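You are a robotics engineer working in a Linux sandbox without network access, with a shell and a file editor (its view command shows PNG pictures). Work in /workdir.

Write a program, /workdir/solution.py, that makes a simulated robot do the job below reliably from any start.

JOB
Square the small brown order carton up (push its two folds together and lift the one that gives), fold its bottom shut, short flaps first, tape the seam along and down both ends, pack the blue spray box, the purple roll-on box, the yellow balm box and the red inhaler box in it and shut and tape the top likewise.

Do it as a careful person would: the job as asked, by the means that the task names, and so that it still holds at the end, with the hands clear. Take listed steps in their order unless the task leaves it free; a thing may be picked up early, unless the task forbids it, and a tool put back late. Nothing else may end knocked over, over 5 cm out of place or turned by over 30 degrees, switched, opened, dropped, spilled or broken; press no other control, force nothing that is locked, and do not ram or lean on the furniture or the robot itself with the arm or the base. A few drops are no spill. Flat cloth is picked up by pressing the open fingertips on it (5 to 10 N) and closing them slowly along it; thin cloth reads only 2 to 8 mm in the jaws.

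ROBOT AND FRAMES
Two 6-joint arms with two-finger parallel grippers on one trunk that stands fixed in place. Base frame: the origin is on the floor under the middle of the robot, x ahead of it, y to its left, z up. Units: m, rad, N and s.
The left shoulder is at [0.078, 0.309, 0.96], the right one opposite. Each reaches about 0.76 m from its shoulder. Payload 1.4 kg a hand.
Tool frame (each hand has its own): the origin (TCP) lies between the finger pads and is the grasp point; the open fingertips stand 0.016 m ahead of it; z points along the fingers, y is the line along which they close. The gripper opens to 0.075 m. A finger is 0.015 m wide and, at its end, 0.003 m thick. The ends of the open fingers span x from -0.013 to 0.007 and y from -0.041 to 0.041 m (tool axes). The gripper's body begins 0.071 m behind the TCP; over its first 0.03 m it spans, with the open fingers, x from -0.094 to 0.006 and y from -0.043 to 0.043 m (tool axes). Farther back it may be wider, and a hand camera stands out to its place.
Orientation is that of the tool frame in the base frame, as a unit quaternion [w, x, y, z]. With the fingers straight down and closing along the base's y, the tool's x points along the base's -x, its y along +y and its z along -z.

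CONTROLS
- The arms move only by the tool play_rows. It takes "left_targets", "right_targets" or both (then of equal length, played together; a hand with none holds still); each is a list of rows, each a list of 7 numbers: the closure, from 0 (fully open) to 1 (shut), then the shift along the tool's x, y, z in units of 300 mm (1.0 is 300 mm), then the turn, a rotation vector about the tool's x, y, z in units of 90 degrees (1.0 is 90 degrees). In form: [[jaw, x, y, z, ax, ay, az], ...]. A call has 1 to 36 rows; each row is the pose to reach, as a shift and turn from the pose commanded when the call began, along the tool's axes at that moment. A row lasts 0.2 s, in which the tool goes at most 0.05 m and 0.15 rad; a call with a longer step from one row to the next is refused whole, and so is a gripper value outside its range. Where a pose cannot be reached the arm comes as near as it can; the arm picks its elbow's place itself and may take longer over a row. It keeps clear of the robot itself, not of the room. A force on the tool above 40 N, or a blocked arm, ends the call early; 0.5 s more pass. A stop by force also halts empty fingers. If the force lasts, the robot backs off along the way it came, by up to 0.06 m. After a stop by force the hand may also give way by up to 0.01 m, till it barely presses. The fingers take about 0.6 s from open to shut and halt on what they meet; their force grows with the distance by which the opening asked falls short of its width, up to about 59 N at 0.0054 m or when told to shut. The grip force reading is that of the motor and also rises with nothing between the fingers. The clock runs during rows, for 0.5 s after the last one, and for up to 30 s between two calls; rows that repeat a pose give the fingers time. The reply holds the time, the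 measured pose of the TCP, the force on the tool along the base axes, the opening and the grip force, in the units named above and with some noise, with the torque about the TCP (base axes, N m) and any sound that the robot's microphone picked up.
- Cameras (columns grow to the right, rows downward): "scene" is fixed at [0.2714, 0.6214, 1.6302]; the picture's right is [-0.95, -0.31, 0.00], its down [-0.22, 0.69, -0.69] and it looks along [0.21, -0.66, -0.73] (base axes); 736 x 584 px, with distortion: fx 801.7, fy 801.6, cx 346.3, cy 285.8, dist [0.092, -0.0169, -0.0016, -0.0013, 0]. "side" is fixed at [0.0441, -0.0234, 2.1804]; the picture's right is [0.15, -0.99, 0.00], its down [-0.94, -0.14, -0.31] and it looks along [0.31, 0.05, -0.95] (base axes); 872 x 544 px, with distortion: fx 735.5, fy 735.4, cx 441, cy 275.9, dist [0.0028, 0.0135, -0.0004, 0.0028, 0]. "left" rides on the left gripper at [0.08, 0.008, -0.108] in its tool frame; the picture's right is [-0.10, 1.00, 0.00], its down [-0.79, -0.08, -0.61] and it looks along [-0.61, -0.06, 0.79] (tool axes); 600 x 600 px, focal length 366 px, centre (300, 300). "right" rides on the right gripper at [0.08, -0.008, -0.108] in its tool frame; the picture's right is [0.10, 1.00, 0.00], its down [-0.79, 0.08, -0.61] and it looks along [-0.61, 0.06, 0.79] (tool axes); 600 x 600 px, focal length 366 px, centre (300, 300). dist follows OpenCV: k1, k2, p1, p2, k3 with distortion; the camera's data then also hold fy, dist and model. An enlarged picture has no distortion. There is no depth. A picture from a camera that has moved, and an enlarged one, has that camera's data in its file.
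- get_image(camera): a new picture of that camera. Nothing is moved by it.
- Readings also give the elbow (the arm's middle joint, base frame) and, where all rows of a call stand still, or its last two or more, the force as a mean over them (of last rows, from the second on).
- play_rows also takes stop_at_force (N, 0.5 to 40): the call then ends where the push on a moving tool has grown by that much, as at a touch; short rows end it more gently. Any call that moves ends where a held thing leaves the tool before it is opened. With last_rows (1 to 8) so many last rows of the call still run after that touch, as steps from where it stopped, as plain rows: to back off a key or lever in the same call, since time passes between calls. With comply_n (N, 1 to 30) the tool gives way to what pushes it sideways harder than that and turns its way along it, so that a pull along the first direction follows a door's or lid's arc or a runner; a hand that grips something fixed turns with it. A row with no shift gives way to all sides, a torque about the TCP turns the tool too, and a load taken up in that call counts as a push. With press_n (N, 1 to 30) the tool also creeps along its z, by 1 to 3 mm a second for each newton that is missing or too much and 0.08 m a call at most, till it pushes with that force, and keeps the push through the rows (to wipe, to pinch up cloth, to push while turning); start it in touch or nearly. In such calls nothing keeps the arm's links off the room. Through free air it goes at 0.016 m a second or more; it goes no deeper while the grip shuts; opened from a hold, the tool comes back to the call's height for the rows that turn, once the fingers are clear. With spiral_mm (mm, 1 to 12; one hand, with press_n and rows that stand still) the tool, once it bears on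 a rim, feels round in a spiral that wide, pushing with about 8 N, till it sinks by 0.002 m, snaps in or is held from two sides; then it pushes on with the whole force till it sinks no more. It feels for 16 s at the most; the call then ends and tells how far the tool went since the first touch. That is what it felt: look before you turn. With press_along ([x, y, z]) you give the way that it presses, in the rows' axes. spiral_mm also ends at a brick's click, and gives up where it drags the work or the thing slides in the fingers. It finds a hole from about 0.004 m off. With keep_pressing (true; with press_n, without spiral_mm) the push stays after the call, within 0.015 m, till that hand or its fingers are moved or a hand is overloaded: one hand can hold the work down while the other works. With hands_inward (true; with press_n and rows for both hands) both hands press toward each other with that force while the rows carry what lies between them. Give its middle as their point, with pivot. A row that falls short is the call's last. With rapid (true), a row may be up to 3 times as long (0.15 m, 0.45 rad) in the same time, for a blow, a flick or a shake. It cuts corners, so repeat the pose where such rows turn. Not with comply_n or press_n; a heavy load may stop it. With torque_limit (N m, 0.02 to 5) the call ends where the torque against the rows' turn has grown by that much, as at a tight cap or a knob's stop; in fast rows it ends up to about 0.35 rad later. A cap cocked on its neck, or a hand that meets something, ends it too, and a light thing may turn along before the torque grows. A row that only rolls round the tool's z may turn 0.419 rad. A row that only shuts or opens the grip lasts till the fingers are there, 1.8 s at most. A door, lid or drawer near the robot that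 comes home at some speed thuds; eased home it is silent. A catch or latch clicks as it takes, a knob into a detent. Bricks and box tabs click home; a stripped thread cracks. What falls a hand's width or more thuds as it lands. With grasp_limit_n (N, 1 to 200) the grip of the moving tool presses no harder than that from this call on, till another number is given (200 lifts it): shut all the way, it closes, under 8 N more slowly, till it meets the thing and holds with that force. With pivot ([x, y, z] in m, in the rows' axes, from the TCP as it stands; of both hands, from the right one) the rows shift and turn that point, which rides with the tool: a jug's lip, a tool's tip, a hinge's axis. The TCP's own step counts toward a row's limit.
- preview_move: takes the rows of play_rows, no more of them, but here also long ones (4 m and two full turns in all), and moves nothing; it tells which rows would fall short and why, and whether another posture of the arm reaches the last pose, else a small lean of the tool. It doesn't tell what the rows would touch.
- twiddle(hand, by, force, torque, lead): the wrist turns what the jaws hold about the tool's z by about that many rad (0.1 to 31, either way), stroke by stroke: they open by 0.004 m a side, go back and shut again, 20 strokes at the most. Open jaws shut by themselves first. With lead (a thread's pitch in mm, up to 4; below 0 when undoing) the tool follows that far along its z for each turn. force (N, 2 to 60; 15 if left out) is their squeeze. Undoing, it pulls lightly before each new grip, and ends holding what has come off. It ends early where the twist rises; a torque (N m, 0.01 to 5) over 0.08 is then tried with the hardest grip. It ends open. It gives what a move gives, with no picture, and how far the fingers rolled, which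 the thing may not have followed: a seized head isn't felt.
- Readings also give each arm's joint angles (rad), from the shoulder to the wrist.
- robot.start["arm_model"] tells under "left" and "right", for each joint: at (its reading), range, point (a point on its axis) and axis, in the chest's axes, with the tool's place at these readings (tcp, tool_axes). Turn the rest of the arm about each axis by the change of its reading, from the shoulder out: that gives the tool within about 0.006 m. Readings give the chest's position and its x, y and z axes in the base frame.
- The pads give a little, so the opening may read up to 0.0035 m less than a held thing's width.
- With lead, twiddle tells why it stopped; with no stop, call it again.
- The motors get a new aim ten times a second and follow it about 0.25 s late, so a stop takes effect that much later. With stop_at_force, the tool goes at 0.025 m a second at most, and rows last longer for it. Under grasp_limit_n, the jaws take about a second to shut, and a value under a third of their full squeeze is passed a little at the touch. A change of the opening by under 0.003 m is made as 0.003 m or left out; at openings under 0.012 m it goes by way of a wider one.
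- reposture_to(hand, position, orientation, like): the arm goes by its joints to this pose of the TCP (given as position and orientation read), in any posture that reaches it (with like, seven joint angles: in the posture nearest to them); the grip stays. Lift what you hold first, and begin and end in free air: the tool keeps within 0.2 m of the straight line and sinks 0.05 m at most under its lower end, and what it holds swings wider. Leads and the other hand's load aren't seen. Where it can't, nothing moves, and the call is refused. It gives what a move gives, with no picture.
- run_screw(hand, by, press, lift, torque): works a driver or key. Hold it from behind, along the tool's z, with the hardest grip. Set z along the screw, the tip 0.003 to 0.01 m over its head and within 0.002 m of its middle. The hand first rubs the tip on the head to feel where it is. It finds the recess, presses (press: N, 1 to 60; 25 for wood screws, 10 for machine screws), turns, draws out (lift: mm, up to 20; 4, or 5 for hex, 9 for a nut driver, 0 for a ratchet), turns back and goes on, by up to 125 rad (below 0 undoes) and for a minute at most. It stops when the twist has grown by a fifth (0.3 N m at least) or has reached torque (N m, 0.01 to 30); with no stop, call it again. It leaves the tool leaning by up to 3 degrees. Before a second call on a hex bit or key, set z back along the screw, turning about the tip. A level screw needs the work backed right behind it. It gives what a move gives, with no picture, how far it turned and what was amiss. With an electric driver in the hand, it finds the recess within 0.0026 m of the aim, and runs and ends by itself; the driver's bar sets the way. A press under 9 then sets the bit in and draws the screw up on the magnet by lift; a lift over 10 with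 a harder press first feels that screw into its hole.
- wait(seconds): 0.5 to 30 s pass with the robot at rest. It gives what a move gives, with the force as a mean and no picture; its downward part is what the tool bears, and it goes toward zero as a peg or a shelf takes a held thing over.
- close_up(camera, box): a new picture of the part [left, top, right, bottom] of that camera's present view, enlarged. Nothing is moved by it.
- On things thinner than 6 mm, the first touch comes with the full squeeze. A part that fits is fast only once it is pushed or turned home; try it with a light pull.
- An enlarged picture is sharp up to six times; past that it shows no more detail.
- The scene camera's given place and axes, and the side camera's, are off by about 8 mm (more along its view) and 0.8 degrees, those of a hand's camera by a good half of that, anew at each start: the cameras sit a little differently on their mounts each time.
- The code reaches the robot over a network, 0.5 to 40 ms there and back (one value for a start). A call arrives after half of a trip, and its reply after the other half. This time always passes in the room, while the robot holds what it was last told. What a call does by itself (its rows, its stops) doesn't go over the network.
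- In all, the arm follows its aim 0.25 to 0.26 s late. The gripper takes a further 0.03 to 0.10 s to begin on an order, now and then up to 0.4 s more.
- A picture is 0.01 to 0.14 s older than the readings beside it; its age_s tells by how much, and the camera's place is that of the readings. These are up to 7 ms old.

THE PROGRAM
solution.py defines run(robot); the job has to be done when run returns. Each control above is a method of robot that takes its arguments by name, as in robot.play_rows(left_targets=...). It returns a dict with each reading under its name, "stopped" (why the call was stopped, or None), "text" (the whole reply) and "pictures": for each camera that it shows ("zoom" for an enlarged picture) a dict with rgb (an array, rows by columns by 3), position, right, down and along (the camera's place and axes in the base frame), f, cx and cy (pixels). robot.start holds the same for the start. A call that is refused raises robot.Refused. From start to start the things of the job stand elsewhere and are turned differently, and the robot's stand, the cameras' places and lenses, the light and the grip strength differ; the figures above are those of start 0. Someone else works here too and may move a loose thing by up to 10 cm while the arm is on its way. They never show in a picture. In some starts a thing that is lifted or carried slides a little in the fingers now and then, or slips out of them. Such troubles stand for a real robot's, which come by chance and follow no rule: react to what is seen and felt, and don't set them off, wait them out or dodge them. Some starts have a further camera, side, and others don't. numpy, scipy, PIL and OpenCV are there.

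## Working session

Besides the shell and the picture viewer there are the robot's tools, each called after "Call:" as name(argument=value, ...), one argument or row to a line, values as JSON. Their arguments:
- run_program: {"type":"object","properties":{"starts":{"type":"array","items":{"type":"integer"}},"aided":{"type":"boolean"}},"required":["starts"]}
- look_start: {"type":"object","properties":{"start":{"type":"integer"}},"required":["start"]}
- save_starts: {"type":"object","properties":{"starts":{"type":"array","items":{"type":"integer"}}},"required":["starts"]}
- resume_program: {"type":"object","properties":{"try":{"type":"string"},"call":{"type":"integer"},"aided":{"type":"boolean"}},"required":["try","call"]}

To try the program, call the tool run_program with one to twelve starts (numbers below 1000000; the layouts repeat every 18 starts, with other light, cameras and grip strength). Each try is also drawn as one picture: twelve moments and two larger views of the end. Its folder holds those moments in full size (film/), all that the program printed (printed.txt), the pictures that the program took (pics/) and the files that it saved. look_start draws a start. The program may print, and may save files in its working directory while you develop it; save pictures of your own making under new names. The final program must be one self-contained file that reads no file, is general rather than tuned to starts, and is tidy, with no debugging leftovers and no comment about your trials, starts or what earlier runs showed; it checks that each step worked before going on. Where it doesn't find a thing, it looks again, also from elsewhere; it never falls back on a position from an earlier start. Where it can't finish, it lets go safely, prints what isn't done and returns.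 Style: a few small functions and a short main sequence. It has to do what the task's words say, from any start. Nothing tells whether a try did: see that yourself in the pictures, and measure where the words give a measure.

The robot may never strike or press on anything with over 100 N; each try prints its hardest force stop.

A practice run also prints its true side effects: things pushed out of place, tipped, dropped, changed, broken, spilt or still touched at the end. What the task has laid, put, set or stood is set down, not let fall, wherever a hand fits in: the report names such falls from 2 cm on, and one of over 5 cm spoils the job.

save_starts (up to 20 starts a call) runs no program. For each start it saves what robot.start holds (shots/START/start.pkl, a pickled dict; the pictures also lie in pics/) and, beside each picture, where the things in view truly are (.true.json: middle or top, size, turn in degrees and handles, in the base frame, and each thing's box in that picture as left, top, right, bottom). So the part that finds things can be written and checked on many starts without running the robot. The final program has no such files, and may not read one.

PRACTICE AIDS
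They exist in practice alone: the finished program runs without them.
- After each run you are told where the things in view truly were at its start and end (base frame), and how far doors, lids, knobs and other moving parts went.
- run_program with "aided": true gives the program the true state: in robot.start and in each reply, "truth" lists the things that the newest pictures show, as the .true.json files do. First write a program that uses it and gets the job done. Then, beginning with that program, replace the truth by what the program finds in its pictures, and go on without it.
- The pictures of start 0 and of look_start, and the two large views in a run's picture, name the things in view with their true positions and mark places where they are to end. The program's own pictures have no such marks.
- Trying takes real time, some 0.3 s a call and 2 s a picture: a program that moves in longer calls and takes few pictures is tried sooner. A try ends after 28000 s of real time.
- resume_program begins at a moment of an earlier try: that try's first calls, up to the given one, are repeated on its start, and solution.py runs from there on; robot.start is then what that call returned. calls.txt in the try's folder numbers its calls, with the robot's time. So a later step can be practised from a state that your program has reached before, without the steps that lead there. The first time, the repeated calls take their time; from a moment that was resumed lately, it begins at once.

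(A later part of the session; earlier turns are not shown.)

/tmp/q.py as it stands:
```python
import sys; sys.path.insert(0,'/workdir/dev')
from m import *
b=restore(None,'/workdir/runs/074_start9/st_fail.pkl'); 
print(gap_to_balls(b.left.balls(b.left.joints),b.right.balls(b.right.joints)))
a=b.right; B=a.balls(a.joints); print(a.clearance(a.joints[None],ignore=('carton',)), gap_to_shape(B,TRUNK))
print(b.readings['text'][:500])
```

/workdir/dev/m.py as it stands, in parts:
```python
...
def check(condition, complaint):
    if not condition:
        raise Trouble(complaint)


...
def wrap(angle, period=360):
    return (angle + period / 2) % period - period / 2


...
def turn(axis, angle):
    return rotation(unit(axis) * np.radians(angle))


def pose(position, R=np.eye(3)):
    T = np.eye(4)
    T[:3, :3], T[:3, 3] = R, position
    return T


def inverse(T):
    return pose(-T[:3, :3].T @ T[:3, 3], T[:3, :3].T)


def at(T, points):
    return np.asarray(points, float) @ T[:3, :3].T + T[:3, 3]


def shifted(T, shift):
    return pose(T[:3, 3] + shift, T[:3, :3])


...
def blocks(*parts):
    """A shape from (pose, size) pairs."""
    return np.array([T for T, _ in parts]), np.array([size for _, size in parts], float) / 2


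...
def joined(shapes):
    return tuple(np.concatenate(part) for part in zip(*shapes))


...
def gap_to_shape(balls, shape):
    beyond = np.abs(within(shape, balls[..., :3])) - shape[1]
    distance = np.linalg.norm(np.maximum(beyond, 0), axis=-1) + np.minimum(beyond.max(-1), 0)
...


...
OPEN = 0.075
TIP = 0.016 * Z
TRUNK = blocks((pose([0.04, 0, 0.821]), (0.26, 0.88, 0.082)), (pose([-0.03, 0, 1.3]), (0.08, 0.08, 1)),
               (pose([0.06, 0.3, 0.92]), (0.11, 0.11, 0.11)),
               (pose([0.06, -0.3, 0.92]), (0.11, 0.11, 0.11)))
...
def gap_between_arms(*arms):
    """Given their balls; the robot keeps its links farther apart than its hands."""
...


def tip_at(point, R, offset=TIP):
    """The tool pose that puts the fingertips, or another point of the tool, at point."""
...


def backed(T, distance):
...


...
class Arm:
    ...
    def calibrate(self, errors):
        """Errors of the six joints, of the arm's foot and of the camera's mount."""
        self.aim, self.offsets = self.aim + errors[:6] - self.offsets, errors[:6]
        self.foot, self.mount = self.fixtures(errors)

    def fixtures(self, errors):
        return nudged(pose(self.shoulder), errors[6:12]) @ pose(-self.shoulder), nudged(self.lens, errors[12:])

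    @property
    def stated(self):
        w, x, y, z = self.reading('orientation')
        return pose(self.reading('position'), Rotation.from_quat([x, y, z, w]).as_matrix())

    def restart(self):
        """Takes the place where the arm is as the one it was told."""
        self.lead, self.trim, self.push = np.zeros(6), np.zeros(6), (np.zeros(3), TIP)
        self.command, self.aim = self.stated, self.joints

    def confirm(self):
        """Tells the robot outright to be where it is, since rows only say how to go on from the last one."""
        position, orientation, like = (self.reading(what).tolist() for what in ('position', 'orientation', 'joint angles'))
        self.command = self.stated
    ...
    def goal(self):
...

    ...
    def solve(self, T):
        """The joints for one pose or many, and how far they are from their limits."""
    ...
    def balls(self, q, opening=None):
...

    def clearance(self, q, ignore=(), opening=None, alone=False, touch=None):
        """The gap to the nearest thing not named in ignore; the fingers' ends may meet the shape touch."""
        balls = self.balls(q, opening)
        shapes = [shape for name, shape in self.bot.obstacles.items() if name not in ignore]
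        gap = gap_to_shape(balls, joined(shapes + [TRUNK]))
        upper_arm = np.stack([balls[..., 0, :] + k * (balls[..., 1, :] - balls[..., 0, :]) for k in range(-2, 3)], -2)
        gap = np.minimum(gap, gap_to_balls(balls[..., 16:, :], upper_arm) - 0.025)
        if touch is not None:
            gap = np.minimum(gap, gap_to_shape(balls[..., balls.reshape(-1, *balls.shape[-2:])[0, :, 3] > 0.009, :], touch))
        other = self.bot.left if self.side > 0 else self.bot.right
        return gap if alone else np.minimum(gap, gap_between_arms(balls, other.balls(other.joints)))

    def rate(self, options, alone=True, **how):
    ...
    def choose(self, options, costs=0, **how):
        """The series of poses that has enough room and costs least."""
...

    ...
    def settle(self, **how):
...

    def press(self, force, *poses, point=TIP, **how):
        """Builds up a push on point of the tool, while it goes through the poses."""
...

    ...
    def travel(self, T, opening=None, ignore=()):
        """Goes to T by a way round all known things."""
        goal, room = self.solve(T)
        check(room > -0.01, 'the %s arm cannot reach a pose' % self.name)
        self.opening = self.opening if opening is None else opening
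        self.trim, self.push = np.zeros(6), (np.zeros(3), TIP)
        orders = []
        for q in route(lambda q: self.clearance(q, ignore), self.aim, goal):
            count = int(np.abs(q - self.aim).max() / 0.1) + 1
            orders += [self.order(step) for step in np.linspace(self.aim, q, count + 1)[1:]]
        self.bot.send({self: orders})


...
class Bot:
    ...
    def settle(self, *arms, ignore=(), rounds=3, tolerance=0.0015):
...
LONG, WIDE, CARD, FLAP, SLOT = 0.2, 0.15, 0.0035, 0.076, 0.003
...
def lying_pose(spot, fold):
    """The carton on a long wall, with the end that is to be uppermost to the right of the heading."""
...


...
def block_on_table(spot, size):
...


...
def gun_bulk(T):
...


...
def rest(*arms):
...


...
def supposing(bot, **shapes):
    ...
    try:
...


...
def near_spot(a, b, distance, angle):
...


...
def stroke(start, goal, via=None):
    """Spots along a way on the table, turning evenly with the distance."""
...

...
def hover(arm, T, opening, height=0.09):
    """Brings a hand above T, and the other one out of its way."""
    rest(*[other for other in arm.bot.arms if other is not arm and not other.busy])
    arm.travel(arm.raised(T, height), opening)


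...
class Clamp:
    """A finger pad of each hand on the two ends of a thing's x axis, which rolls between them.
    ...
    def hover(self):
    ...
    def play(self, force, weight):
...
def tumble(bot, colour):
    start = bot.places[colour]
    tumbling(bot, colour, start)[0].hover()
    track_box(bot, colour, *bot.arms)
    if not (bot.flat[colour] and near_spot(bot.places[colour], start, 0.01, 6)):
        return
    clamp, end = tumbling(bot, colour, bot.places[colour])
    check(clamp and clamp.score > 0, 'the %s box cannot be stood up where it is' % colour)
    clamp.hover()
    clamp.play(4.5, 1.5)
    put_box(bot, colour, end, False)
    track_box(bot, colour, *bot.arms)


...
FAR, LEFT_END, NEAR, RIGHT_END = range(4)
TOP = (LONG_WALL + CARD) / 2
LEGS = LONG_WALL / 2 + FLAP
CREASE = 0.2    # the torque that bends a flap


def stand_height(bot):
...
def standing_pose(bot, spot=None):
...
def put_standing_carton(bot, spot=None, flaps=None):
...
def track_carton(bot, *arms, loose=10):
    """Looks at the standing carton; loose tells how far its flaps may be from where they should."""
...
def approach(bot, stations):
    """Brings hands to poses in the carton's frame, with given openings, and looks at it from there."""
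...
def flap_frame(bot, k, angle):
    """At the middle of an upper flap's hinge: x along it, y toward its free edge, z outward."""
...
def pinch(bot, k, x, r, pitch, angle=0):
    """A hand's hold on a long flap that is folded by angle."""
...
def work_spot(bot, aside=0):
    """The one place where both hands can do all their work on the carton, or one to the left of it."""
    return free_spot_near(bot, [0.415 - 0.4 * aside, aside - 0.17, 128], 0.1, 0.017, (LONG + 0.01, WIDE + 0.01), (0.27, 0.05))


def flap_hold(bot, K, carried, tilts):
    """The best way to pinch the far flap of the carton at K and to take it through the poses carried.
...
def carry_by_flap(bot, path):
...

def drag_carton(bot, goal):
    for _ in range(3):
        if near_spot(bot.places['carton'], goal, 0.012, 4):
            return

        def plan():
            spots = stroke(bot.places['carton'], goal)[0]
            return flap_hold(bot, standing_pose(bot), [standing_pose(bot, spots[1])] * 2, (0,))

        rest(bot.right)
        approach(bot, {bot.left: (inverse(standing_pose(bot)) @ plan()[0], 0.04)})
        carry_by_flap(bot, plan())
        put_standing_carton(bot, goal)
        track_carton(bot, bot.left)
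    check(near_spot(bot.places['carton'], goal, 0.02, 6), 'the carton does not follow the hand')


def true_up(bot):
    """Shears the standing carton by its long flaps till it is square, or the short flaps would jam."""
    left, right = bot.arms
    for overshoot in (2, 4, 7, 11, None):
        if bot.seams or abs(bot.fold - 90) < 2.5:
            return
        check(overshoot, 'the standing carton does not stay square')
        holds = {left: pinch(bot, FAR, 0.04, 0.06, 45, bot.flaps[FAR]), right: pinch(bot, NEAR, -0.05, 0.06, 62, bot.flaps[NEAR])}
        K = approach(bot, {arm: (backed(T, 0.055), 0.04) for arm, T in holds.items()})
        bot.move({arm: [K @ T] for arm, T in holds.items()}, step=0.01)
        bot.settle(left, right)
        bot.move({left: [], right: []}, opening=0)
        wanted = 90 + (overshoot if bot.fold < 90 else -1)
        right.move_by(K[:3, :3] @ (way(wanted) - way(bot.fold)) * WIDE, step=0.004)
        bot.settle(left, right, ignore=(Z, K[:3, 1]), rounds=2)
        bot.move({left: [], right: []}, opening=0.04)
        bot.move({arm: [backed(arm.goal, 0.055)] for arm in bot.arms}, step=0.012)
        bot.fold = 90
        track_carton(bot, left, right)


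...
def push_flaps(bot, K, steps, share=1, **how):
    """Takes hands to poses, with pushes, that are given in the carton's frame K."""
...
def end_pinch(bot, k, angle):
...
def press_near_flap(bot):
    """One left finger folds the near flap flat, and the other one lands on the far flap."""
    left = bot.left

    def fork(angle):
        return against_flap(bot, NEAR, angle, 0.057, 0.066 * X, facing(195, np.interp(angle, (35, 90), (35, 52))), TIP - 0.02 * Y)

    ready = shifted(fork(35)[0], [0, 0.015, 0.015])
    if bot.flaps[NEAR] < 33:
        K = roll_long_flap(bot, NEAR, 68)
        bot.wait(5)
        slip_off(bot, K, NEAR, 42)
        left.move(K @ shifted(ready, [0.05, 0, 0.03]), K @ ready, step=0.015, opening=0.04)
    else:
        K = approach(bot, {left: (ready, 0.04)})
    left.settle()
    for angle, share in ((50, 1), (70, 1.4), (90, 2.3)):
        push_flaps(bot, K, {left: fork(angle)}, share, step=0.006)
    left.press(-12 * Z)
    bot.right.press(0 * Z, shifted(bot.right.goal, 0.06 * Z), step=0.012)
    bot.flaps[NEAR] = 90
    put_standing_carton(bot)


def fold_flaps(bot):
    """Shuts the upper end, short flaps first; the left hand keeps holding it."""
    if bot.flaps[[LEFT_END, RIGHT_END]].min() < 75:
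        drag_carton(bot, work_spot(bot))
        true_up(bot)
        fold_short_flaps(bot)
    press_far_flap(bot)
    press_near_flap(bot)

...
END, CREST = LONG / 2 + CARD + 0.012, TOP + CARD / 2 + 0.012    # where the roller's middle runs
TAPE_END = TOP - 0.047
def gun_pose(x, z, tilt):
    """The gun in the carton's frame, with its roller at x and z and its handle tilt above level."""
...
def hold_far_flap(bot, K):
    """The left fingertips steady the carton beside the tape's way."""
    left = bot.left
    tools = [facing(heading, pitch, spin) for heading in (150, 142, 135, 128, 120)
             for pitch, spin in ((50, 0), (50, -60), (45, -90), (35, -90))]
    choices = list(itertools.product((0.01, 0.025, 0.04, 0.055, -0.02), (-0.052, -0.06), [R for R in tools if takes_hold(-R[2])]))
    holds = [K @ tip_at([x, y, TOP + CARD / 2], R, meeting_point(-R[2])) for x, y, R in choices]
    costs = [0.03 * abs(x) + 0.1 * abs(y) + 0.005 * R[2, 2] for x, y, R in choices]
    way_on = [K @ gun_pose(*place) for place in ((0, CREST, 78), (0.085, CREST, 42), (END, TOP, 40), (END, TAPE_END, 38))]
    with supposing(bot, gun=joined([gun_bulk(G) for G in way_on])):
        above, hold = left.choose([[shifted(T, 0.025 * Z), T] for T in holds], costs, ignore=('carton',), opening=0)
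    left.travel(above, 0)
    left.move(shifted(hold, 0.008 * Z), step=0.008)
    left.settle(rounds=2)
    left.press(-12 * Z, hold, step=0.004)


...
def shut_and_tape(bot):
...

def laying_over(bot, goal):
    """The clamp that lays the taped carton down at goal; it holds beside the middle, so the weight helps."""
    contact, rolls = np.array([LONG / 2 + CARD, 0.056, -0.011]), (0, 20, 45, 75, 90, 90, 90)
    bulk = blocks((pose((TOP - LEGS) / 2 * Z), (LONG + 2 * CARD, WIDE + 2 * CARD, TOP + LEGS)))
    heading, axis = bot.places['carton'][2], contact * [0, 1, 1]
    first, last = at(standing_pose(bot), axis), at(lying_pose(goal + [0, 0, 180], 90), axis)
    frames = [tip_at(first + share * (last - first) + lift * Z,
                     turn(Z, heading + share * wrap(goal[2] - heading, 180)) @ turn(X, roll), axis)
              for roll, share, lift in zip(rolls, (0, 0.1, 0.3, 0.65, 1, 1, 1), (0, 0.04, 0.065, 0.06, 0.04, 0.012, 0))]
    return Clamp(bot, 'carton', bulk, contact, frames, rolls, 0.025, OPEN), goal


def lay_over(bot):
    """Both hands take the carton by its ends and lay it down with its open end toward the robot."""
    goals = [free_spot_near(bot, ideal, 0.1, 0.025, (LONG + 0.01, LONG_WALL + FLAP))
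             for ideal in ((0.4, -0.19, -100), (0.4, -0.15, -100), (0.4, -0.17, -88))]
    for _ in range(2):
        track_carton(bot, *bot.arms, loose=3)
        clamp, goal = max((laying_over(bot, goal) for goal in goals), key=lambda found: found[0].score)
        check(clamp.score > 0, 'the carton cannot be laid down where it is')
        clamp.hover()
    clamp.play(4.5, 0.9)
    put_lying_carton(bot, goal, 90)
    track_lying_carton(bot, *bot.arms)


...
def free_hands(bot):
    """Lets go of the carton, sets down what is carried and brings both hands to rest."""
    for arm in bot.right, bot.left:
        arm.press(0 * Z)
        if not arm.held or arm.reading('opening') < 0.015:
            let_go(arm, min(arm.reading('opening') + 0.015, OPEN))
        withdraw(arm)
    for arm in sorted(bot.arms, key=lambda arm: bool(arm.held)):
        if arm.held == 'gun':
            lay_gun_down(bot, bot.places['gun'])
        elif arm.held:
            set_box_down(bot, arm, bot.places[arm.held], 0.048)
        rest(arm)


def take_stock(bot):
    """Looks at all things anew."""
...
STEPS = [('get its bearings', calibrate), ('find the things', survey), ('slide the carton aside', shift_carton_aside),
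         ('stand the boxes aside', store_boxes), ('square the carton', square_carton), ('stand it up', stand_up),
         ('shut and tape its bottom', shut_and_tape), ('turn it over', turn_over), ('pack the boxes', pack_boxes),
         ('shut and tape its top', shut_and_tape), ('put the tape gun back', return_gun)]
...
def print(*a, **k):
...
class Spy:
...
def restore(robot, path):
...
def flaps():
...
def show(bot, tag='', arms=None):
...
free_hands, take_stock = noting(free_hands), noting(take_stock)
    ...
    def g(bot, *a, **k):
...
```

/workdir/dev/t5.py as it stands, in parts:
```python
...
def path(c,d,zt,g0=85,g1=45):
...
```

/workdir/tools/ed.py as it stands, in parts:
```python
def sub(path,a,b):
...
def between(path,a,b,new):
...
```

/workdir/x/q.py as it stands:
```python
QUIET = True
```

```bash
cd /workdir; cat > /tmp/e.py <<'EOF'
import sys; sys.path.insert(0,'tools'); from ed import *
# 5: a hand in the way goes to rest
sub(p2,'''        other = self.bot.left if self.side > 0 else self.bot.right
        return gap if alone else np.minimum(gap, gap_between_arms(balls, other.balls(other.joints)))
''','''        return gap if alone else np.minimum(gap, gap_between_arms(balls, self.other.balls(self.other.joints)))
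''')
sub(p2,'''    @property
    def busy(self):''','''    @property
    def other(self):
        return self.bot.left if self.side > 0 else self.bot.right

    @property
    def busy(self):''')
sub(p2,'''        self.opening = self.opening if opening is None else opening
        self.trim, self.push = np.zeros(6), (np.zeros(3), TIP)
''','''        if not self.other.busy and gap_between_arms(self.balls(goal, opening), self.other.balls(self.other.joints)) < -0.003:
            rest(self.other)
        self.opening = self.opening if opening is None else opening
        self.trim, self.push = np.zeros(6), (np.zeros(3), TIP)
''')
sub(p5,'''    rest(*[other for other in arm.bot.arms if other is not arm and not other.busy])
''','''    if not arm.other.busy:
        rest(arm.other)
''')
# 6
sub(p5,'clamp.play(4.5, 1.5)','clamp.play(3.9, 1.5)')
# 1
sub(p7,"aside - 0.17, 128]","aside - 0.17, 131]")
between(p8,'''    costs = [0.03 * abs(x) + 0.1 * abs(y)''','''    left.travel(above, 0)''','''    way_on = joined([gun_bulk(K @ gun_pose(*place)) for place in ((0, CREST, 78), (0.085, CREST, 42), (END, TOP, 40), (END, TAPE_END, 38))])
    crowding = np.maximum(0.07 - gap_to_shape(left.balls(left.solve(holds)[0])[:, :16], way_on), 0)
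    costs = 0.2 * crowding + [0.03 * abs(x) + 0.1 * abs(y) + 0.005 * R[2, 2] for x, y, R in choices]
    with supposing(bot, gun=way_on):
        above, hold = left.choose([[shifted(T, 0.025 * Z), T] for T in holds], costs, ignore=('carton',), opening=0)
''')
# 2
sub(p7,'''        push_flaps(bot, K, {left: fork(angle)}, share, step=0.006)
    left.press(-12 * Z)
''','''        push_flaps(bot, K, {left: fork(angle)}, share, step=0.006)
        left.settle(ignore=[(K @ flap_frame(bot, NEAR, angle))[:3, 2]], rounds=2, tolerance=0.006)
    left.press(-12 * Z)
    check(np.abs((left.place - left.goal)[:3, 3] @ K[:3, 1:3]).max() < 0.013, 'the long flaps are not both held down')
''')
# 4
between(p7,'def drag_carton(bot, goal):','def true_up','''def drag_by_flap(bot, goal):
    def plan():
        spots = stroke(bot.places['carton'], goal)[0]
        return flap_hold(bot, standing_pose(bot), [standing_pose(bot, spots[1])] * 2, (0,))

    rest(bot.right)
    approach(bot, {bot.left: (inverse(standing_pose(bot)) @ plan()[0], 0.04)})
    carry_by_flap(bot, plan())


def carton_clamp(bot, frames, rolls):
    """Both hands on the ends of the standing carton, which has no flap to hold it by."""
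    top = TOP if bot.flaps.min() > 80 else LEGS
    bulk = blocks((pose((top - stand_height(bot)) / 2 * Z), (LONG + 2 * CARD, WIDE + 2 * CARD, top + stand_height(bot))))
    return Clamp(bot, 'carton', bulk, CLAMPED, frames, rolls, 0.025, OPEN)


def drag_by_ends(bot, goal):
    for _ in range(2):
        track_carton(bot, *bot.arms, loose=4)
        clamp = carton_clamp(bot, [standing_pose(bot, spot) for spot in np.linspace(*stroke(bot.places['carton'], goal)[0], 3)], (0, 0, 0))
        check(clamp.score > 0, 'the carton cannot be moved from where it is')
        clamp.hover()
    clamp.play(3.9, 0)


def drag_carton(bot, goal):
    """Brings the standing carton near a spot."""
    for distance, angle in (0.012, 4), (0.012, 4), (0.016, 5):
        folded = bot.flaps[FAR] > 15
        if near_spot(bot.places['carton'], goal, distance + 0.01 * folded, angle + folded):
            return
        (drag_by_ends if folded else drag_by_flap)(bot, goal)
        put_standing_carton(bot, goal)
        track_carton(bot, *bot.arms[:1 + folded])
    check(near_spot(bot.places['carton'], goal, 0.025, 7), 'the carton does not follow the hand')


''')
sub(p7,'''CREASE = 0.2    # the torque that bends a flap
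''','''CREASE = 0.2    # the torque that bends a flap
CLAMPED = np.array([LONG / 2 + CARD, 0.056, -0.011])    # beside the middle, so that the weight helps to lay it over
''')
sub(p7,'''    if bot.flaps[[LEFT_END, RIGHT_END]].min() < 75:
        drag_carton(bot, work_spot(bot))
''','''    drag_carton(bot, work_spot(bot))
    if bot.flaps[[LEFT_END, RIGHT_END]].min() < 75:
''')
between(pp,'def laying_over(bot, goal):','def lay_over','''def laying_over(bot, goal):
    """The clamp that lays the taped carton down at goal."""
    heading, axis, rolls = bot.places['carton'][2], CLAMPED * [0, 1, 1], (0, 20, 45, 75, 90, 90, 90)
    first, last = at(standing_pose(bot), axis), at(lying_pose(goal + [0, 0, 180], 90), axis)
    frames = [tip_at(first + share * (last - first) + lift * Z,
                     turn(Z, heading + share * wrap(goal[2] - heading, 180)) @ turn(X, roll), axis)
              for roll, share, lift in zip(rolls, (0, 0.1, 0.3, 0.65, 1, 1, 1), (0, 0.04, 0.065, 0.06, 0.04, 0.012, 0))]
    return carton_clamp(bot, frames, rolls), goal


''')
# 3
sub(p9,'''    for arm in bot.right, bot.left:
        arm.press(0 * Z)
''','''    if not bot.lying:    # its flaps may spring up
        bot.obstacles['carton'] = block_on_table(bot.places['carton'], (LONG + 0.02, WIDE + 0.02, stand_height(bot) + LEGS))
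    for arm in bot.right, bot.left:
        arm.press(0 * Z)
''')
EOF
python3 /tmp/e.py; cat tools/ed.py; cat src/p6_square.py | sed -n '1,10p;40,171p'; sed -n '/^def gap_to_shape/,/^$/p' src/p1*.py
```

```text
def sub(path,a,b):
    s=open(path).read(); assert s.count(a)==1,(path,a,s.count(a)); open(path,'w').write(s.replace(a,b))
def between(path,a,b,new):
    s=open(path).read(); assert s.count(a)==1,(path,a,s.count(a)); i=s.index(a); j=s.index(b,i) if b else len(s); open(path,'w').write(s[:i]+new+s[j:])
import glob
def _p(k): return sorted(glob.glob(f"/workdir/src/p{k}*.py"))[0]
p1,p2,p3,p4,p5,p6,p7,p8,p9=[_p(k) for k in range(1,10)]; H='/workdir/src/harness.py'
pp='/workdir/src/p8b_pack.py'
# ---------------------------------------------------------------------------- squaring the carton

def free_spot_near(bot, ideal, inside, gap, *sizes):
    """The spot nearest to ideal that is so far on the table, with rectangles round it off other things."""
    shifts = np.array(sorted(itertools.product(np.arange(-0.15, 0.151, 0.005), repeat=2), key=np.linalg.norm))
    spots = ideal + np.c_[shifts, np.zeros(len(shifts))]
    gaps, insides = np.min([footing(bot, spots, size, ('carton',)) for size in sizes], 0)
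    return spots[np.minimum(np.minimum(gaps - gap, insides - inside), 0).argmax()]


def carton_views(bot, slopes):
    """Views of the carton from both hands, which keep well off it, and from the fixed cameras."""
    check(not any(arm.busy for arm in bot.arms), 'the carton is not where it should be')
    middle, views = on_table(bot.places['carton'], 0.08)[:3, 3], []
    rest(*bot.arms)
    for arm in bot.arms:
        with contextlib.suppress(Trouble):
            views.append(look_at(arm, middle, distances=(0.33, 0.5), slopes=slopes, margin=0.09))
        rest(arm)
    return views + bot.look_fixed()


def lying_fits(bot, views):
    """Fits of the lying carton, begun where it was and wherever else the views suggest."""
    front, spot = front_wall(bot), bot.places['carton']
    for fold in (90,) if bot.seams else (2, 30, 55, 85):
        size = (LONG + WIDE * way(fold)[0], LONG_WALL + FLAP * (1 if bot.seams else 2), CARD + WIDE * way(fold)[1])
        found = locate(views, CARD_AND_TAPE, size, Map(spot[:2], (0.3, 0.3)), np.arange(-180, 0, 6))[1]
        starts = [lying_spot(front, fold)]
        for heading in found[2] + np.array((0, 90, 180, -90) if bot.seams else (0,)):
            starts.append(np.r_[found[:2], heading] + FLAP / 2 * bool(bot.seams) * way(heading + 90))
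        yield from (fit_lying_carton(bot, start, fold, views, 0.04) for start in starts)


def track_lying_carton(bot, *arms):
    """Finds where the carton lies on its front wall, and how far it is open."""
    views = [bot.look(arm) for arm in arms] + bot.look_fixed(at(front_wall(bot), 0.05 * Z), 0.28)
    if not accept_lying_carton(bot, fit_lying_carton(bot, bot.places['carton'], bot.fold, views, 0.03)):
        fits = lying_fits(bot, views + carton_views(bot, (35, 80)))
        check(accept_lying_carton(bot, max(fits, key=lambda fit: fit.support)), 'the lying carton is not clearly seen')


def right_fold(fold):
    """Where the right fold is in the front wall's frame."""
    return LONG / 2 * X + CARD * Z + WIDE * way(fold)[[0, 2, 1]]


def fold_tool(arm, front, points, leans, spins, offset=TIP, opening=0, touch=()):
    """Poses that bring the fingertips to points, leaning away from the carton."""
    choices = list(itertools.product(leans, spins, (0, 12, 22, 32) if arm.side > 0 else (12, 22)))
    options = [[front @ tip_at(point, turn(Z, spin) @ turn(Y, lean) @ facing(90, 90 - tilt), offset) for point in points]
               for lean, spin, tilt in choices]
    costs = [1e-4 * (abs(lean - leans[0]) + abs(spin) + tilt) for lean, spin, tilt in choices]
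    return arm.choose(options, costs, ignore=('carton', 'table'), opening=opening,
                      touch=joined([arm.bot.obstacles['table'], *touch]))


def feel_table(arm, T, outward):
    """Brings the fingertips down on the table a little outward of T; gives T at the height felt."""
    beside = shifted(T, 0.015 * outward)
    arm.travel(arm.raised(shifted(beside, 0.01 * outward), 0.035), 0)
    arm.move(shifted(beside, 0.012 * Z))
    arm.settle()
    arm.press(-3 * Z, shifted(beside, -0.002 * Z), step=0.003)
    return shifted(T, (arm.place - T)[2, 3] * Z)


def back_left_fold(bot):
    """The left fingertips become a stop for the left fold."""
    front = front_wall(bot)
    leaning = lying_carton(lying_spot(front, 103), 103)
    stop = fold_tool(bot.left, front, [-LONG / 2 * X], (-52, -47), (15, -15, 30, -30), touch=[leaning])[0]
    stop = feel_table(bot.left, stop, -front[:3, 0])
    bot.left.press(-2 * Z, shifted(stop, -0.006 * front[:3, 0]), step=0.003)
    return stop


def push_folds(bot, height):
    """Pushes the folds together and lifts the right one, whose fingertip starts at height."""
    (left, right), front, folds = bot.arms, front_wall(bot), (2, 10, 20, 30, 45, 60)
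    u, lifts = front[:3, 0], fold_tool(right, front, [right_fold(fold) for fold in folds], (30, 22), (15, -15, 30, -30))
    stop = back_left_fold(bot)
    level = feel_table(right, shifted(lifts[0], -right_fold(2)[2] * Z), u)
    lifts = {fold: shifted(T, ((level - lifts[0])[2, 3] + height) * Z) for fold, T in zip(folds, lifts)}
    right.press(0 * Z, shifted(lifts[2], 0.015 * u), shifted(lifts[2], 0.008 * u), step=0.003)
    right.settle(tolerance=0.0007)

    def push(fold, force):
        bot.move({left: [stop], right: [lifts[fold]]}, step=0.005, angle=3, pushes={
            left: (force * u - 3 * Z, TIP), right: (-force * (u + np.tan(np.radians(0.55 * (fold - 2))) * Z), TIP)})

    for fold, force in ((2, 3), (2, 8), (2, 13), (2, 18), (10, 19), (20, 17), (30, 13)):
        push(fold, force)
    gives = np.linalg.norm(at(right.place, TIP) - at(left.place, TIP)) < LONG + WIDE - 0.002
    for fold, force in ((45, 9), (60, 7), (45, 3)) if gives else ((20, 13), (10, 13), (2, 8)):
        push(fold, force)
    away = {left: shifted(stop, -0.04 * u + 0.003 * Z), right: shifted(right.goal, 0.06 * u)}
    bot.move({arm: [T, arm.raised(T, 0.06)] for arm, T in away.items()}, step=0.012,
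             pushes={arm: (0 * Z, TIP) for arm in bot.arms})
    put_lying_carton(bot, lying_spot(front, 25 if gives else 2), 25 if gives else 2)


def overfold(bot, seconds):
    """Takes the walls far past square and holds them there, since their creases spring back.

    The right fingers straddle the right fold. Past square they press it down, and the left
    hand gets out of the way.
    """
    (left, right), front, opening = bot.arms, front_wall(bot), 0.02
    folds = [bot.fold] + [fold for fold in (40, 55, 70, 85) if fold > bot.fold + 5] + [100, 112, 124, 135]
    points = [right_fold(fold) - 0.018 * X + (CARD + np.interp(fold, (60, 90), (0.004, 0))) * Z for fold in folds]
    upper_tip = TIP + opening / 2 * Y
    path = fold_tool(right, front, points, (30, 38, 22), (0, 15, -15), upper_tip, opening)
    u, stop = front[:3, 0], back_left_fold(bot)
    right.travel(shifted(path[0], 0.02 * u + 0.03 * Z), opening)
    right.move(shifted(path[0], 0.01 * u + 0.002 * Z), step=0.008)
    right.settle()
    for fold, T in zip(folds, path):
        inward, down = np.interp(fold, (85, 100, 112), (4, 3, 2)), np.interp(fold, (70, 100, 112, 135), (0, 9, 8, 2))
        backing = (stop, inward * u - 3 * Z) if fold < 105 else (shifted(stop, -0.002 * (fold - 85) * u + 0.006 * Z), 0 * Z)
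        bot.move({left: [backing[0]], right: [T]}, step=0.006,
                 pushes={left: (backing[1], TIP), right: (-inward * u - down * Z, upper_tip)})
    left.move(left.raised(shifted(left.goal, -0.04 * u), 0.08))
    for _ in range(seconds // 10):
        bot.wait(10)
    right.press(0 * Z, *path[-2:-5:-1], point=upper_tip, step=0.01)
    right.move(right.raised(shifted(path[-4], 0.05 * u), 0.04), step=0.012)
    put_lying_carton(bot, lying_spot(front, 85), 85)


def square_carton(bot):
    heights, times = [0.008, 0.0095, 0.007, 0.011], [20, 40, 80, 120, 120]
    while bot.fold < 87 and heights and times:
        if bot.fold < 10:
            bring_carton_back(bot)
            push_folds(bot, heights.pop(0))
        else:
            overfold(bot, times.pop(0))
        bot.wait(2)
        track_lying_carton(bot, *bot.arms)
    check(82 < bot.fold < 98, 'the carton does not stay square')

def gap_to_shape(balls, shape):
    beyond = np.abs(within(shape, balls[..., :3])) - shape[1]
    distance = np.linalg.norm(np.maximum(beyond, 0), axis=-1) + np.minimum(beyond.max(-1), 0)
    return (distance.min(-1) - balls[..., 3]).min(-1)
```

```bash
cd /workdir; cat tools/dryall.sh; python3 tools/build.py; W=500 timeout 570 tools/dryall.sh 2>&1 | cut -c1-220 | tail -40
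```

```text
#!/bin/bash
# dry-run layouts (default all), short report
cd /workdir; L=${@:-0 1 2 3 4 5 6 7 8 9 10 11 12 13 14 15 16 17}
for n in $L; do echo $n; done | xargs -P 2 -I{} sh -c 'OMP_NUM_THREADS=1 OPENBLAS_NUM_THREADS=1 timeout 550 python3 tools/dry.py {} > /tmp/dry{}.txt 2>&1'
for n in $L; do echo "$n: $(cat /tmp/dry$n.txt | grep -v '^== state' | tr -d "'\n" | cut -c1-${W:-260})"; done
0: t=1589 calls=662 leafletL/pick_box:1523=-1 trunkL/slip_off^:2090=4
1: t=1684 calls=710 hands/play:1382=2 blueR/pick_box^:1515=3 purpleR/pick_box:1523=3 trunkL/slip_off^:2090=4
2: t=1608 calls=671 hands/play:1382=-4 trunkL/slip_off^:2090=2 trunkR/pick_box:1515=2
3: t=1564 calls=645 hands/play:1382=-1 trunkL/slip_off^:2090=2 trunkR/let_go^:1543=4 trunkR/set_box_down^:1552=4
4: t=1590 calls=662 hands/play:1382=2 trunkL/slip_off^:2090=4
5: t=1560 calls=643 hands/play:1382=-1 trunkL/slip_off^:2090=2 trunkR/let_go^:1543=4 trunkR/set_box_down^:1552=4
6: t=1571 calls=652 hands/play:1382=0 trunkL/slip_off^:2090=4
7: t=1569 calls=644 hands/play:1382=-4 trunkL/slip_off^:2090=2
8: t=1572 calls=649 hands/play:1382=-5 gunR/pick_gun:2198=-1 gunR/pick_gun^:2198=-1 trunkL/slip_off^:2090=-1 trunkL/fold_short_flaps^:2057=1 trunkL/roll_long_flap^:2080=1 redR/feel_table:1722=4 redR/push_folds:1743=4
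9: t=1504 calls=609 trunkL/fold_short_flaps^:2057=-2 trunkL/slip_off^:2090=-1 trunkL/roll_long_flap^:2080=1 hands/play:1382=1 trunkL/approach^:1878=2 redR/pick_box:1523=3 trunkR/lay_tape:2337=3 trunkR/lay_tape^:2337=3 tr
10: t=1597 calls=663 hands/play:1382=-2 trunkL/slip_off^:2090=4 redR/pick_box:1523=4
11: t=1543 calls=638 hands/play:1382=-3 trunkL/slip_off^:2090=2
12: t=1505 calls=622 hands/play:1382=-0 trunkL/slip_off^:2090=2
13: t=1627 calls=673 purpleR/pick_box:1523=1 purpleR/pick_box^:1515=3 trunkL/slip_off^:2090=4
14: t=1556 calls=642 trunkL/slip_off^:2090=2
15: t=1594 calls=663 hands/play:1382=2 trunkL/slip_off^:2090=4
16: t=1472 calls=606 trunkL/slip_off^:2090=2
17: t=1553 calls=645 hands/play:1382=-5 purpleR/pick_box:1523=-1 trunkL/slip_off^:2090=2
```

```bash
cd /workdir; cat dev/q.py | head -30; cat > /tmp/t.py <<'EOF'
import sys; sys.path.insert(0,'/workdir/dev')
from q import *
import m
bot=restore(None,'/workdir/runs/109_start6/st_6.pkl')
L=bot.left
for xy in ((0.415,-0.17),(0.39,-0.15),(0.46,-0.183),(0.43,-0.2)):
  for h in (124,127,130,133,136):
    bot.places['carton']=np.r_[xy,h]; K=standing_pose(bot); bot.fold=90
    T=K@end_pinch(bot,NEAR,42); P=[backed(shifted(T,0.02*K[:3,0]),0.03)]; T=K@end_pinch(bot,FAR,73); P.append(backed(shifted(T,0.02*K[:3,0]),0.03))
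    b=L.balls(L.solve(P)[0],0.016); g=np.array([[gap_to_shape(b[i][k:k+1],TRUNK) for k in range(b.shape[1])] for i in range(2)])
    out=[]
    class Stop(Exception): pass
    def tr(T,o): out.append(T); raise Stop
    L.travel=tr
    try: hold_far_flap(bot,K)
    except Stop:
        hold=shifted(out[0],-0.025*Z); way_on = joined([gun_bulk(K @ gun_pose(*place)) for place in ((0, CREST, 78), (0.085, CREST, 42), (END, TOP, 40), (END, TAPE_END, 38))])
        bb=L.balls(L.solve(hold)[0],0); loc=inverse(K)@hold
        s='link gap %.0f hand gap %.0f tip %s z %s'%(1000*gap_to_shape(bb[:16],way_on),1000*gap_to_shape(bb[16:],way_on),(at(loc,TIP)*1000).round(0)[:2],loc[:3,2].round(2))
    except Trouble: s='no room'
    print(xy,h,'trunk',(g.min(1)*1000).round(0),g.argmin(1),s)
EOF
python3 /tmp/t.py
```

```text
import sys,pickle; sys.path.insert(0,'/workdir/dev')
from m import *
import m
def load(run,name):
    bot=restore(None,f'/workdir/runs/{run}/st_{name}.pkl'); views=[unlite(v) for v in pickle.load(open(f'/workdir/runs/{run}/views_{name}.pkl','rb'))]
    return bot,views
def draw(fit,others=None):
    ims=[]
    shape=fit.model(fit.x)
    for k,(v,place) in enumerate(zip(fit.views,fit.places)):
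        im=v.rgb[...,::-1].clip(0,255).astype(np.uint8).copy()
        for p in outline(shape,v,place,others)[2]: cv2.circle(im,(int(round(p[0])),int(round(p[1]))),2,(0,0,255),-1)
        b,l,px,o=fit.edges[k]; ok=np.abs(fit.misses(k,shape,place))<1
        for p in v.project(on_blocks(shape,b,l),place)[ok]: cv2.circle(im,(int(round(p[0])),int(round(p[1]))),2,(0,255,0),-1)
        ims.append(im)
    return ims
def sheet(ims,path='/workdir/v/a.png',cols=3,w=480):
    ims=[cv2.resize(i,(w,int(w*i.shape[0]/i.shape[1])),interpolation=cv2.INTER_AREA) for i in ims]; h=min(max(i.shape[0] for i in ims),int(w*0.8))
    ims=[np.pad(i[:h],((0,h-i[:h].shape[0]),(0,0),(0,0))) for i in ims]; ims+=[0*ims[0]]*(-len(ims)%cols)
    cv2.imwrite(path,np.vstack([np.hstack(ims[k:k+cols]) for k in range(0,len(ims),cols)]))
m.QUIET=False; import builtins; print=builtins.print
(0.415, -0.17) 124 trunk [61. 52.] [0 0] link gap 31 hand gap 17 tip [ 54. -50.] z [-0.58  0.58 -0.57]
(0.415, -0.17) 127 trunk [61. 52.] [0 0] link gap 47 hand gap 17 tip [ 54. -50.] z [-0.58  0.58 -0.57]
(0.415, -0.17) 130 trunk [61. 51.] [0 0] link gap 64 hand gap 17 tip [ 54. -50.] z [-0.58  0.58 -0.57]
(0.415, -0.17) 133 trunk [61. 51.] [0 0] link gap 74 hand gap 17 tip [ 39. -50.] z [-0.58  0.58 -0.57]
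(0.415, -0.17) 136 trunk [61. 50.] [0 0] link gap 73 hand gap 20 tip [ 24. -50.] z [-0.44  0.56 -0.71]
(0.39, -0.15) 124 trunk [61. 55.] [0 0] link gap 31 hand gap 17 tip [ 54. -50.] z [-0.58  0.58 -0.57]
(0.39, -0.15) 127 trunk [61. 54.] [0 0] link gap 49 hand gap 17 tip [ 54. -50.] z [-0.58  0.58 -0.57]
(0.39, -0.15) 130 trunk [61. 54.] [22  0] link gap 66 hand gap 17 tip [ 54. -50.] z [-0.58  0.58 -0.57]
(0.39, -0.15) 133 trunk [61. 53.] [22  0] link gap 69 hand gap 17 tip [ 24. -50.] z [-0.58  0.58 -0.57]
(0.39, -0.15) 136 trunk [61. 52.] [22  0] link gap 70 hand gap 17 tip [  9. -50.] z [-0.44  0.56 -0.71]
(0.46, -0.183) 124 trunk [58. 49.] [0 0] link gap 25 hand gap 9 tip [ 54. -58.] z [-0.65  0.5  -0.57]
(0.46, -0.183) 127 trunk [59. 49.] [0 0] link gap 41 hand gap 9 tip [ 54. -58.] z [-0.65  0.5  -0.57]
(0.46, -0.183) 130 trunk [59. 48.] [0 0] link gap 50 hand gap 17 tip [ 54. -50.] z [-0.58  0.58 -0.57]
(0.46, -0.183) 133 trunk [59. 48.] [0 0] link gap 67 hand gap 17 tip [ 54. -50.] z [-0.58  0.58 -0.57]
(0.46, -0.183) 136 trunk [59. 47.] [0 0] link gap 75 hand gap 17 tip [ 24. -50.] z [-0.58  0.58 -0.57]
(0.43, -0.2) 124 trunk [59. 49.] [0 0] link gap 42 hand gap 9 tip [ 54. -58.] z [-0.65  0.5  -0.57]
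(0.43, -0.2) 127 trunk [59. 49.] [0 0] link gap 51 hand gap 17 tip [ 54. -50.] z [-0.58  0.58 -0.57]
(0.43, -0.2) 130 trunk [59. 48.] [0 0] link gap 68 hand gap 17 tip [ 54. -50.] z [-0.58  0.58 -0.57]
(0.43, -0.2) 133 trunk [59. 48.] [0 0] link gap 75 hand gap 17 tip [ 24. -50.] z [-0.58  0.58 -0.57]
(0.43, -0.2) 136 trunk [59. 47.] [0 0] link gap 88 hand gap 17 tip [  9. -50.] z [-0.58  0.58 -0.57]
```

```bash
cd /workdir; cat > /tmp/t.py <<'EOF'
import sys; sys.path.insert(0,'/workdir/dev')
from q import *
bot=restore(None,'/workdir/runs/109_start6/st_6.pkl'); bot.upright=True
L=bot.left
for xy in ((0.415,-0.17),(0.39,-0.15)):
  for h in (128,131,134):
   for pitch in (28,32):
    bot.places['carton']=np.r_[xy,h]; K=standing_pose(bot); bot.fold=90
    P=[]
    for k,a in ((NEAR,42),(FAR,73),(NEAR,0),(FAR,0)):
        T=K@pinch(bot,k,0.089,0.057,pitch,a); P.append(backed(shifted(T,0.02*K[:3,0]),0.03) if a else backed(T,0.055))
    q,room=L.solve(P);b=L.balls(q,0.016); g=np.array([[gap_to_shape(b[i][k:k+1],TRUNK) for k in range(b.shape[1])] for i in range(4)])
    print(xy,h,pitch,'trunk',(g.min(1)*1000).round(0),g.argmin(1),room.round(2),b[1][g[1].argmin()])
EOF
python3 /tmp/t.py
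```

```text
(0.415, -0.17) 128 28 trunk [30.  4. 31. 61.] [22 15 22  0] [0.65 0.25 0.81 0.78] [ 0.186 -0.034  0.901  0.038]
(0.415, -0.17) 128 32 trunk [39.  6. 44. 60.] [22 15 22  0] [0.72 0.37 0.9  0.87] [ 0.185 -0.046  0.903  0.038]
(0.415, -0.17) 131 28 trunk [21.  2. 29. 61.] [22 15 22  0] [0.64 0.31 0.85 0.76] [ 0.179 -0.046  0.901  0.038]
(0.415, -0.17) 131 32 trunk [31.  4. 42. 61.] [22 15 22  0] [0.7  0.44 0.94 0.85] [ 0.179 -0.058  0.903  0.038]
(0.415, -0.17) 134 28 trunk [14.  1. 29. 61.] [22 15 22  0] [0.63 0.38 0.9  0.74] [ 0.173 -0.058  0.901  0.038]
(0.415, -0.17) 134 32 trunk [24.  4. 42. 61.] [22 15 22  0] [0.69 0.51 0.98 0.83] [ 0.173 -0.071  0.903  0.038]
(0.39, -0.15) 128 28 trunk [10.  1. 29. 62.] [22 15 22  0] [0.52 0.19 0.71 0.66] [ 0.161 -0.014  0.901  0.038]
(0.39, -0.15) 128 32 trunk [21.  3. 42. 62.] [22 15 22  0] [0.59 0.32 0.79 0.74] [ 0.16  -0.026  0.903  0.038]
(0.39, -0.15) 131 28 trunk [ 5.  1. 29. 62.] [22 15 22  0] [0.51 0.26 0.75 0.63] [ 0.154 -0.026  0.901  0.038]
(0.39, -0.15) 131 32 trunk [16.  3. 42. 62.] [22 15 22  0] [0.57 0.4  0.83 0.72] [ 0.154 -0.038  0.903  0.038]
(0.39, -0.15) 134 28 trunk [ 4.  1. 29. 61.] [22 15 22  0] [0.5  0.34 0.79 0.62] [ 0.148 -0.038  0.901  0.038]
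(0.39, -0.15) 134 32 trunk [13.  3. 42. 61.] [22 15 22  0] [0.55 0.46 0.87 0.7 ] [ 0.148 -0.051  0.903  0.038]
```

```bash
cd /workdir; cat > x/c.py <<'EOF'
DONE=set()
def test(bot):
    if bot.seams not in DONE:
        DONE.add(bot.seams)
        fold_flaps(bot); show(bot,'folded'); free_hands(bot); take_stock(bot)
        drag_carton(bot, work_spot(bot) + [0.02, 0.06, -20])
    shut_and_tape(bot)
STEPS[6]=('test',test); STEPS[9]=('test',test)
EOF
python3 tools/build.py from=103_start16:6 x=x/c.py
```

```text
resume 103_start16 call 326
```

Call:
resume_program(
  try="103_start16",
  call=326,
  aided=true,
)

```text
start 16: the program ran to its end; ended at 721 s after 176 calls; force stops 0; side effects: none; picture: runs/111_start16/film.png
truly, at the start (base frame, m): small brown order carton middle [0.402, -0.193, 0.742], turned -59.0 degrees; blue spray box middle [0.403, 0.229, 0.757], turned 178.0 degrees; small brown order carton inside top [0.362, -0.217, 0.818], turned -59.0 degrees; purple roll-on box middle [0.448, 0.133, 0.781], turned 2.0 degrees; yellow balm box middle [0.383, 0.072, 0.781], turned 5.0 degrees; red inhaler box middle [0.389, -0.009, 0.781], turned -2.0 degrees; small brown order carton left bottom flap middle [0.314, -0.216, 0.748], turned to 0.0 degrees (shut 90.0, open 0.0); small brown order carton front bottom flap middle [0.324, -0.24, 0.742], turned to 0.0 degrees (shut 90.0, open 0.0); small brown order carton left wall middle [0.389, -0.172, 0.748], turned to 2.0 degrees (shut 90.0, open 0.0); small brown order carton back bottom flap middle [0.4, -0.369, 0.751], turned to 0.0 degrees (shut 90.0, open 0.0); small brown order carton left top flap middle [0.465, -0.127, 0.748], turned to 0.0 degrees (shut 90.0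, open 0.0); small brown order carton back wall middle [0.479, -0.322, 0.751], turned to 178.0 degrees (shut 90.0, open 0.0); small brown order carton front top flap middle [0.481, -0.147, 0.742], turned to 0.0 degrees (shut 90.0, open 0.0); small brown order carton right bottom flap middle [0.416, -0.388, 0.744], turned to -0.0 degrees (shut 90.0, open 0.0); small brown order carton back top flap middle [0.557, -0.276, 0.751], turned to 0.0 degrees (shut 90.0, open 0.0); brown gift tray middle [0.55, 0.45, 0.755], turned -90.0 degrees
truly, at the end (base frame, m): small brown order carton middle [0.354, -0.213, 0.869], turned -55.0 degrees; blue spray box middle [0.667, -0.448, 0.781], turned 0.0 degrees; small brown order carton inside top [0.417, -0.169, 0.916], turned -55.0 degrees; purple roll-on box middle [0.641, -0.233, 0.781], turned 1.0 degrees; yellow balm box middle [0.64, -0.307, 0.781], turned 0.0 degrees; red inhaler box middle [0.642, -0.376, 0.781], turned -1.0 degrees; small brown order carton front bottom flap middle [0.379, -0.196, 0.946], turned to 51.8 degrees (shut 90.0, open 0.0); red tape gun middle [0.499, -0.571, 0.769], turned 10.0 degrees; small brown order carton right bottom flap middle [0.454, -0.221, 0.92], turned to 87.4 degrees (shut 90.0, open 0.0)
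truly, parts that move: small brown order carton left bottom flap turns from 90 (shut) to 0 (open) degrees: 0 at the start, 0 to 110.5 on the way, 87.4 at the end; small brown order carton front bottom flap turns from 90 (shut) to 0 (open) degrees: 0 at the start, -0.6 to 90.3 on the way, 51.8 at the end; small brown order carton left wall turns from 90 (shut) to 0 (open) degrees: 2 at the start, 2 to 91.6 on the way, 89.5 at the end; small brown order carton back bottom flap turns from 90 (shut) to 0 (open) degrees: 0 at the start, -2.1 to 90.3 on the way, 51.9 at the end; small brown order carton left top flap turns from 90 (shut) to 0 (open) degrees: 0 at the start, 0 to 0 on the way, 0 at the end; small brown order carton back wall turns from 90 (shut) to 0 (open) degrees: 178 at the start, 88.4 to 178 on the way, 90.5 at the end; small brown order carton front top flap turns from 90 (shut) to 0 (open) degrees: 0 at the start, -1.3 to 1.5 on the way, -0.4 at the end; small brown order carton right bottom flap turns from 90 (shut) to 0 (open) degrees: -0 at the start, -0 to 101.1 on the way, 87.4 at the end
  332 carton [  0.412  -0.167 128.5  ] fold 84 [-1. -1.  0. -0.] err [-1.  4.  1.]  90 lw84 rw84 q 0.92 [101, 175, 177, 98]
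  344 carton [  0.417  -0.176 128.894] fold 92 [-2. -0. -0. -0.] err [-1.  4. -0.]  90 lw92 rw92 q 0.92 [102, 179, 169, 119]
  350 carton [  0.416  -0.176 128.738] fold 92 [-2. -0. -0. -0.] err [-1.  3. -0.]  90 lw92 rw92 q 0.91 [53, 97, 180, 244]
  371 carton [  0.415  -0.174 128.914] fold 89 [-1. 94. -1. 94.] err [-1.  3. -0.]  90 lbf96 lw89 rbf97 rw89 q 0.94 [103, 177, 146]
  393 carton [  0.417  -0.172 128.914] fold 89 [90. 94. -1. 94.] err [-1.  4. -0.]  90 bbf90 lbf90 lw89 rbf90 rw89 q 0.94 [85, 143, 149]
== state c416 call 416 t=643
416 folded l e[-3 1 -0][2 1 1] F[-3 2 8] op39.8 | r e[ 2 -0 -2][-0 -0 -0] F[-4 -0 -3] op0.0
  432 found carton [  0.416  -0.166 125.427]  fold 89 [51. 87. 50. 85.] T [0.354, -0.213, 0.869] yaw -55.0 tilt 90 fbf52 rbf87
  434 gun at [ 0.497 -0.569 10.994] err [-2.  2.  1.]
  446 carton [  0.416  -0.166 125.327] fold 90 [51. 86. 49. 85.] False  90 fbf52 rbf87 q 0.89 [0, 0, 52, 214]
!! call 446 test:2788 drag_carton:1992 drag_by_ends:1981
Trouble: the carton cannot be moved from where it is
  460 found carton [  0.416  -0.166 125.43 ]  fold 89 [50. 87. 50. 87.] T [0.354, -0.213, 0.869] yaw -55.0 tilt 90 fbf52 rbf87
  462 gun at [ 0.498 -0.569 10.979] err [-1.  2.  1.]
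  474 carton [  0.416  -0.166 125.353] fold 90 [51. 86. 49. 87.] False  90 fbf52 rbf87 q 0.88 [0, 0, 51, 208]
!! call 474 test:2789 shut_and_tape:2371 fold_flaps:2148 drag_carton:1992 drag_by_ends:1981
Trouble: the carton cannot be moved from where it is
  488 found carton [  0.416  -0.166 125.47 ]  fold 89 [50. 86. 50. 87.] T [0.354, -0.213, 0.869] yaw -55.0 tilt 90 fbf52 rbf87
  490 gun at [ 0.498 -0.569 11.003] err [-1.  2.  1.]
  502 carton [  0.416  -0.166 125.367] fold 90 [50. 86. 49. 87.] False  90 fbf52 rbf87 q 0.88 [0, 0, 49, 205]
!! call 502 test:2789 shut_and_tape:2371 fold_flaps:2148 drag_carton:1992 drag_by_ends:1981
Trouble: the carton cannot be moved from where it is
FAILED at call 502 run:2652 Trouble('gave up')
== state fail call 502 t=711
```

```bash
cd /workdir; cat > /tmp/t.py <<'EOF'
import sys; sys.path.insert(0,'/workdir/dev')
from q import *
bot=restore(None,'/workdir/runs/111_start16/st_c474.pkl')
def test(start,goal,top,contact,upright=False):
    bot.upright=upright; h=stand_height(bot)
    bulk = blocks((pose((top - h) / 2 * Z), (LONG + 2 * CARD, WIDE + 2 * CARD, top + h)))
    c=Clamp(bot,'carton',bulk,np.array(contact),[standing_pose(bot,s) for s in np.linspace(np.array(start,float),goal,3)],(0,0,0),0.025,OPEN)
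    return round(c.score*1000), len(c.paths)
g=np.array([0.415,-0.17,131])
for up in (False,True):
  for top in (TOP,TOP+0.03,TOP+0.05,LEGS):
    for contact in ((LONG/2+CARD,0.056,-0.011),(LONG/2+CARD,0.056,0.02),(LONG/2+CARD,0.04,0.03)):
        print(up,'%.3f'%top,contact[1:],[test(s,g,top,contact,up) for s in (g,(0.447,-0.052,86),(0.435,-0.11,111),(0.45,-0.2,140),(0.38,-0.2,125))])
EOF
python3 /tmp/t.py
```

```text
False 0.055 (0.056, -0.011) [(10, 2), (10, 2), (10, 2), (-1000, 2), (10, 2)]
False 0.055 (0.056, 0.02) [(20, 2), (18, 2), (18, 2), (-1000, 2), (20, 2)]
False 0.055 (0.04, 0.03) [(11, 2), (20, 2), (20, 2), (-1000, 2), (12, 2)]
False 0.085 (0.056, -0.011) [(9, 2), (-1000, 1), (-1000, 1), (-1000, 2), (6, 2)]
False 0.085 (0.056, 0.02) [(20, 2), (18, 2), (19, 2), (-1000, 2), (20, 2)]
False 0.085 (0.04, 0.03) [(-1000, 2), (-1000, 2), (-1000, 2), (-1000, 1), (7, 2)]
False 0.105 (0.056, -0.011) [(9, 2), (-1000, 1), (-1000, 1), (-1000, 2), (6, 2)]
False 0.105 (0.056, 0.02) [(20, 2), (10, 2), (10, 2), (-1000, 2), (20, 2)]
False 0.105 (0.04, 0.03) [(-1000, 2), (-1000, 2), (-1000, 2), (-1000, 1), (7, 2)]
False 0.129 (0.056, -0.011) [(-1000, 1), (-1000, 1), (-1000, 1), (-1000, 1), (-1000, 1)]
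False 0.129 (0.056, 0.02) [(20, 2), (10, 2), (10, 2), (-1000, 2), (20, 2)]
False 0.129 (0.04, 0.03) [(-1000, 2), (-1000, 2), (-1000, 2), (-1000, 1), (7, 2)]
True 0.055 (0.056, -0.011) [(-1000, 1), (-1000, 1), (-1000, 1), (-1000, 1), (-1000, 1)]
True 0.055 (0.056, 0.02) [(20, 2), (20, 2), (20, 2), (-1000, 2), (20, 2)]
True 0.055 (0.04, 0.03) [(20, 2), (13, 2), (13, 2), (-1000, 2), (20, 2)]
True 0.085 (0.056, -0.011) [(-1000, 1), (-1000, 1), (-1000, 1), (-1000, 1), (-1000, 1)]
True 0.085 (0.056, 0.02) [(10, 2), (10, 2), (10, 2), (-1000, 2), (10, 2)]
True 0.085 (0.04, 0.03) [(-1000, 1), (-1000, 1), (-1000, 1), (-1000, 1), (-1000, 1)]
True 0.105 (0.056, -0.011) [(-1000, 1), (-1000, 1), (-1000, 1), (-1000, 1), (-1000, 1)]
True 0.105 (0.056, 0.02) [(-1000, 1), (-1000, 1), (-1000, 1), (-1000, 1), (-1000, 1)]
True 0.105 (0.04, 0.03) [(-1000, 1), (-1000, 1), (-1000, 1), (-1000, 1), (-1000, 1)]
True 0.129 (0.056, -0.011) [(-1000, 1), (-1000, 1), (-1000, 1), (-1000, 1), (-1000, 1)]
True 0.129 (0.056, 0.02) [(-1000, 1), (-1000, 1), (-1000, 1), (-1000, 1), (-1000, 1)]
True 0.129 (0.04, 0.03) [(-1000, 1), (-1000, 1), (-1000, 1), (-1000, 1), (-1000, 1)]
```

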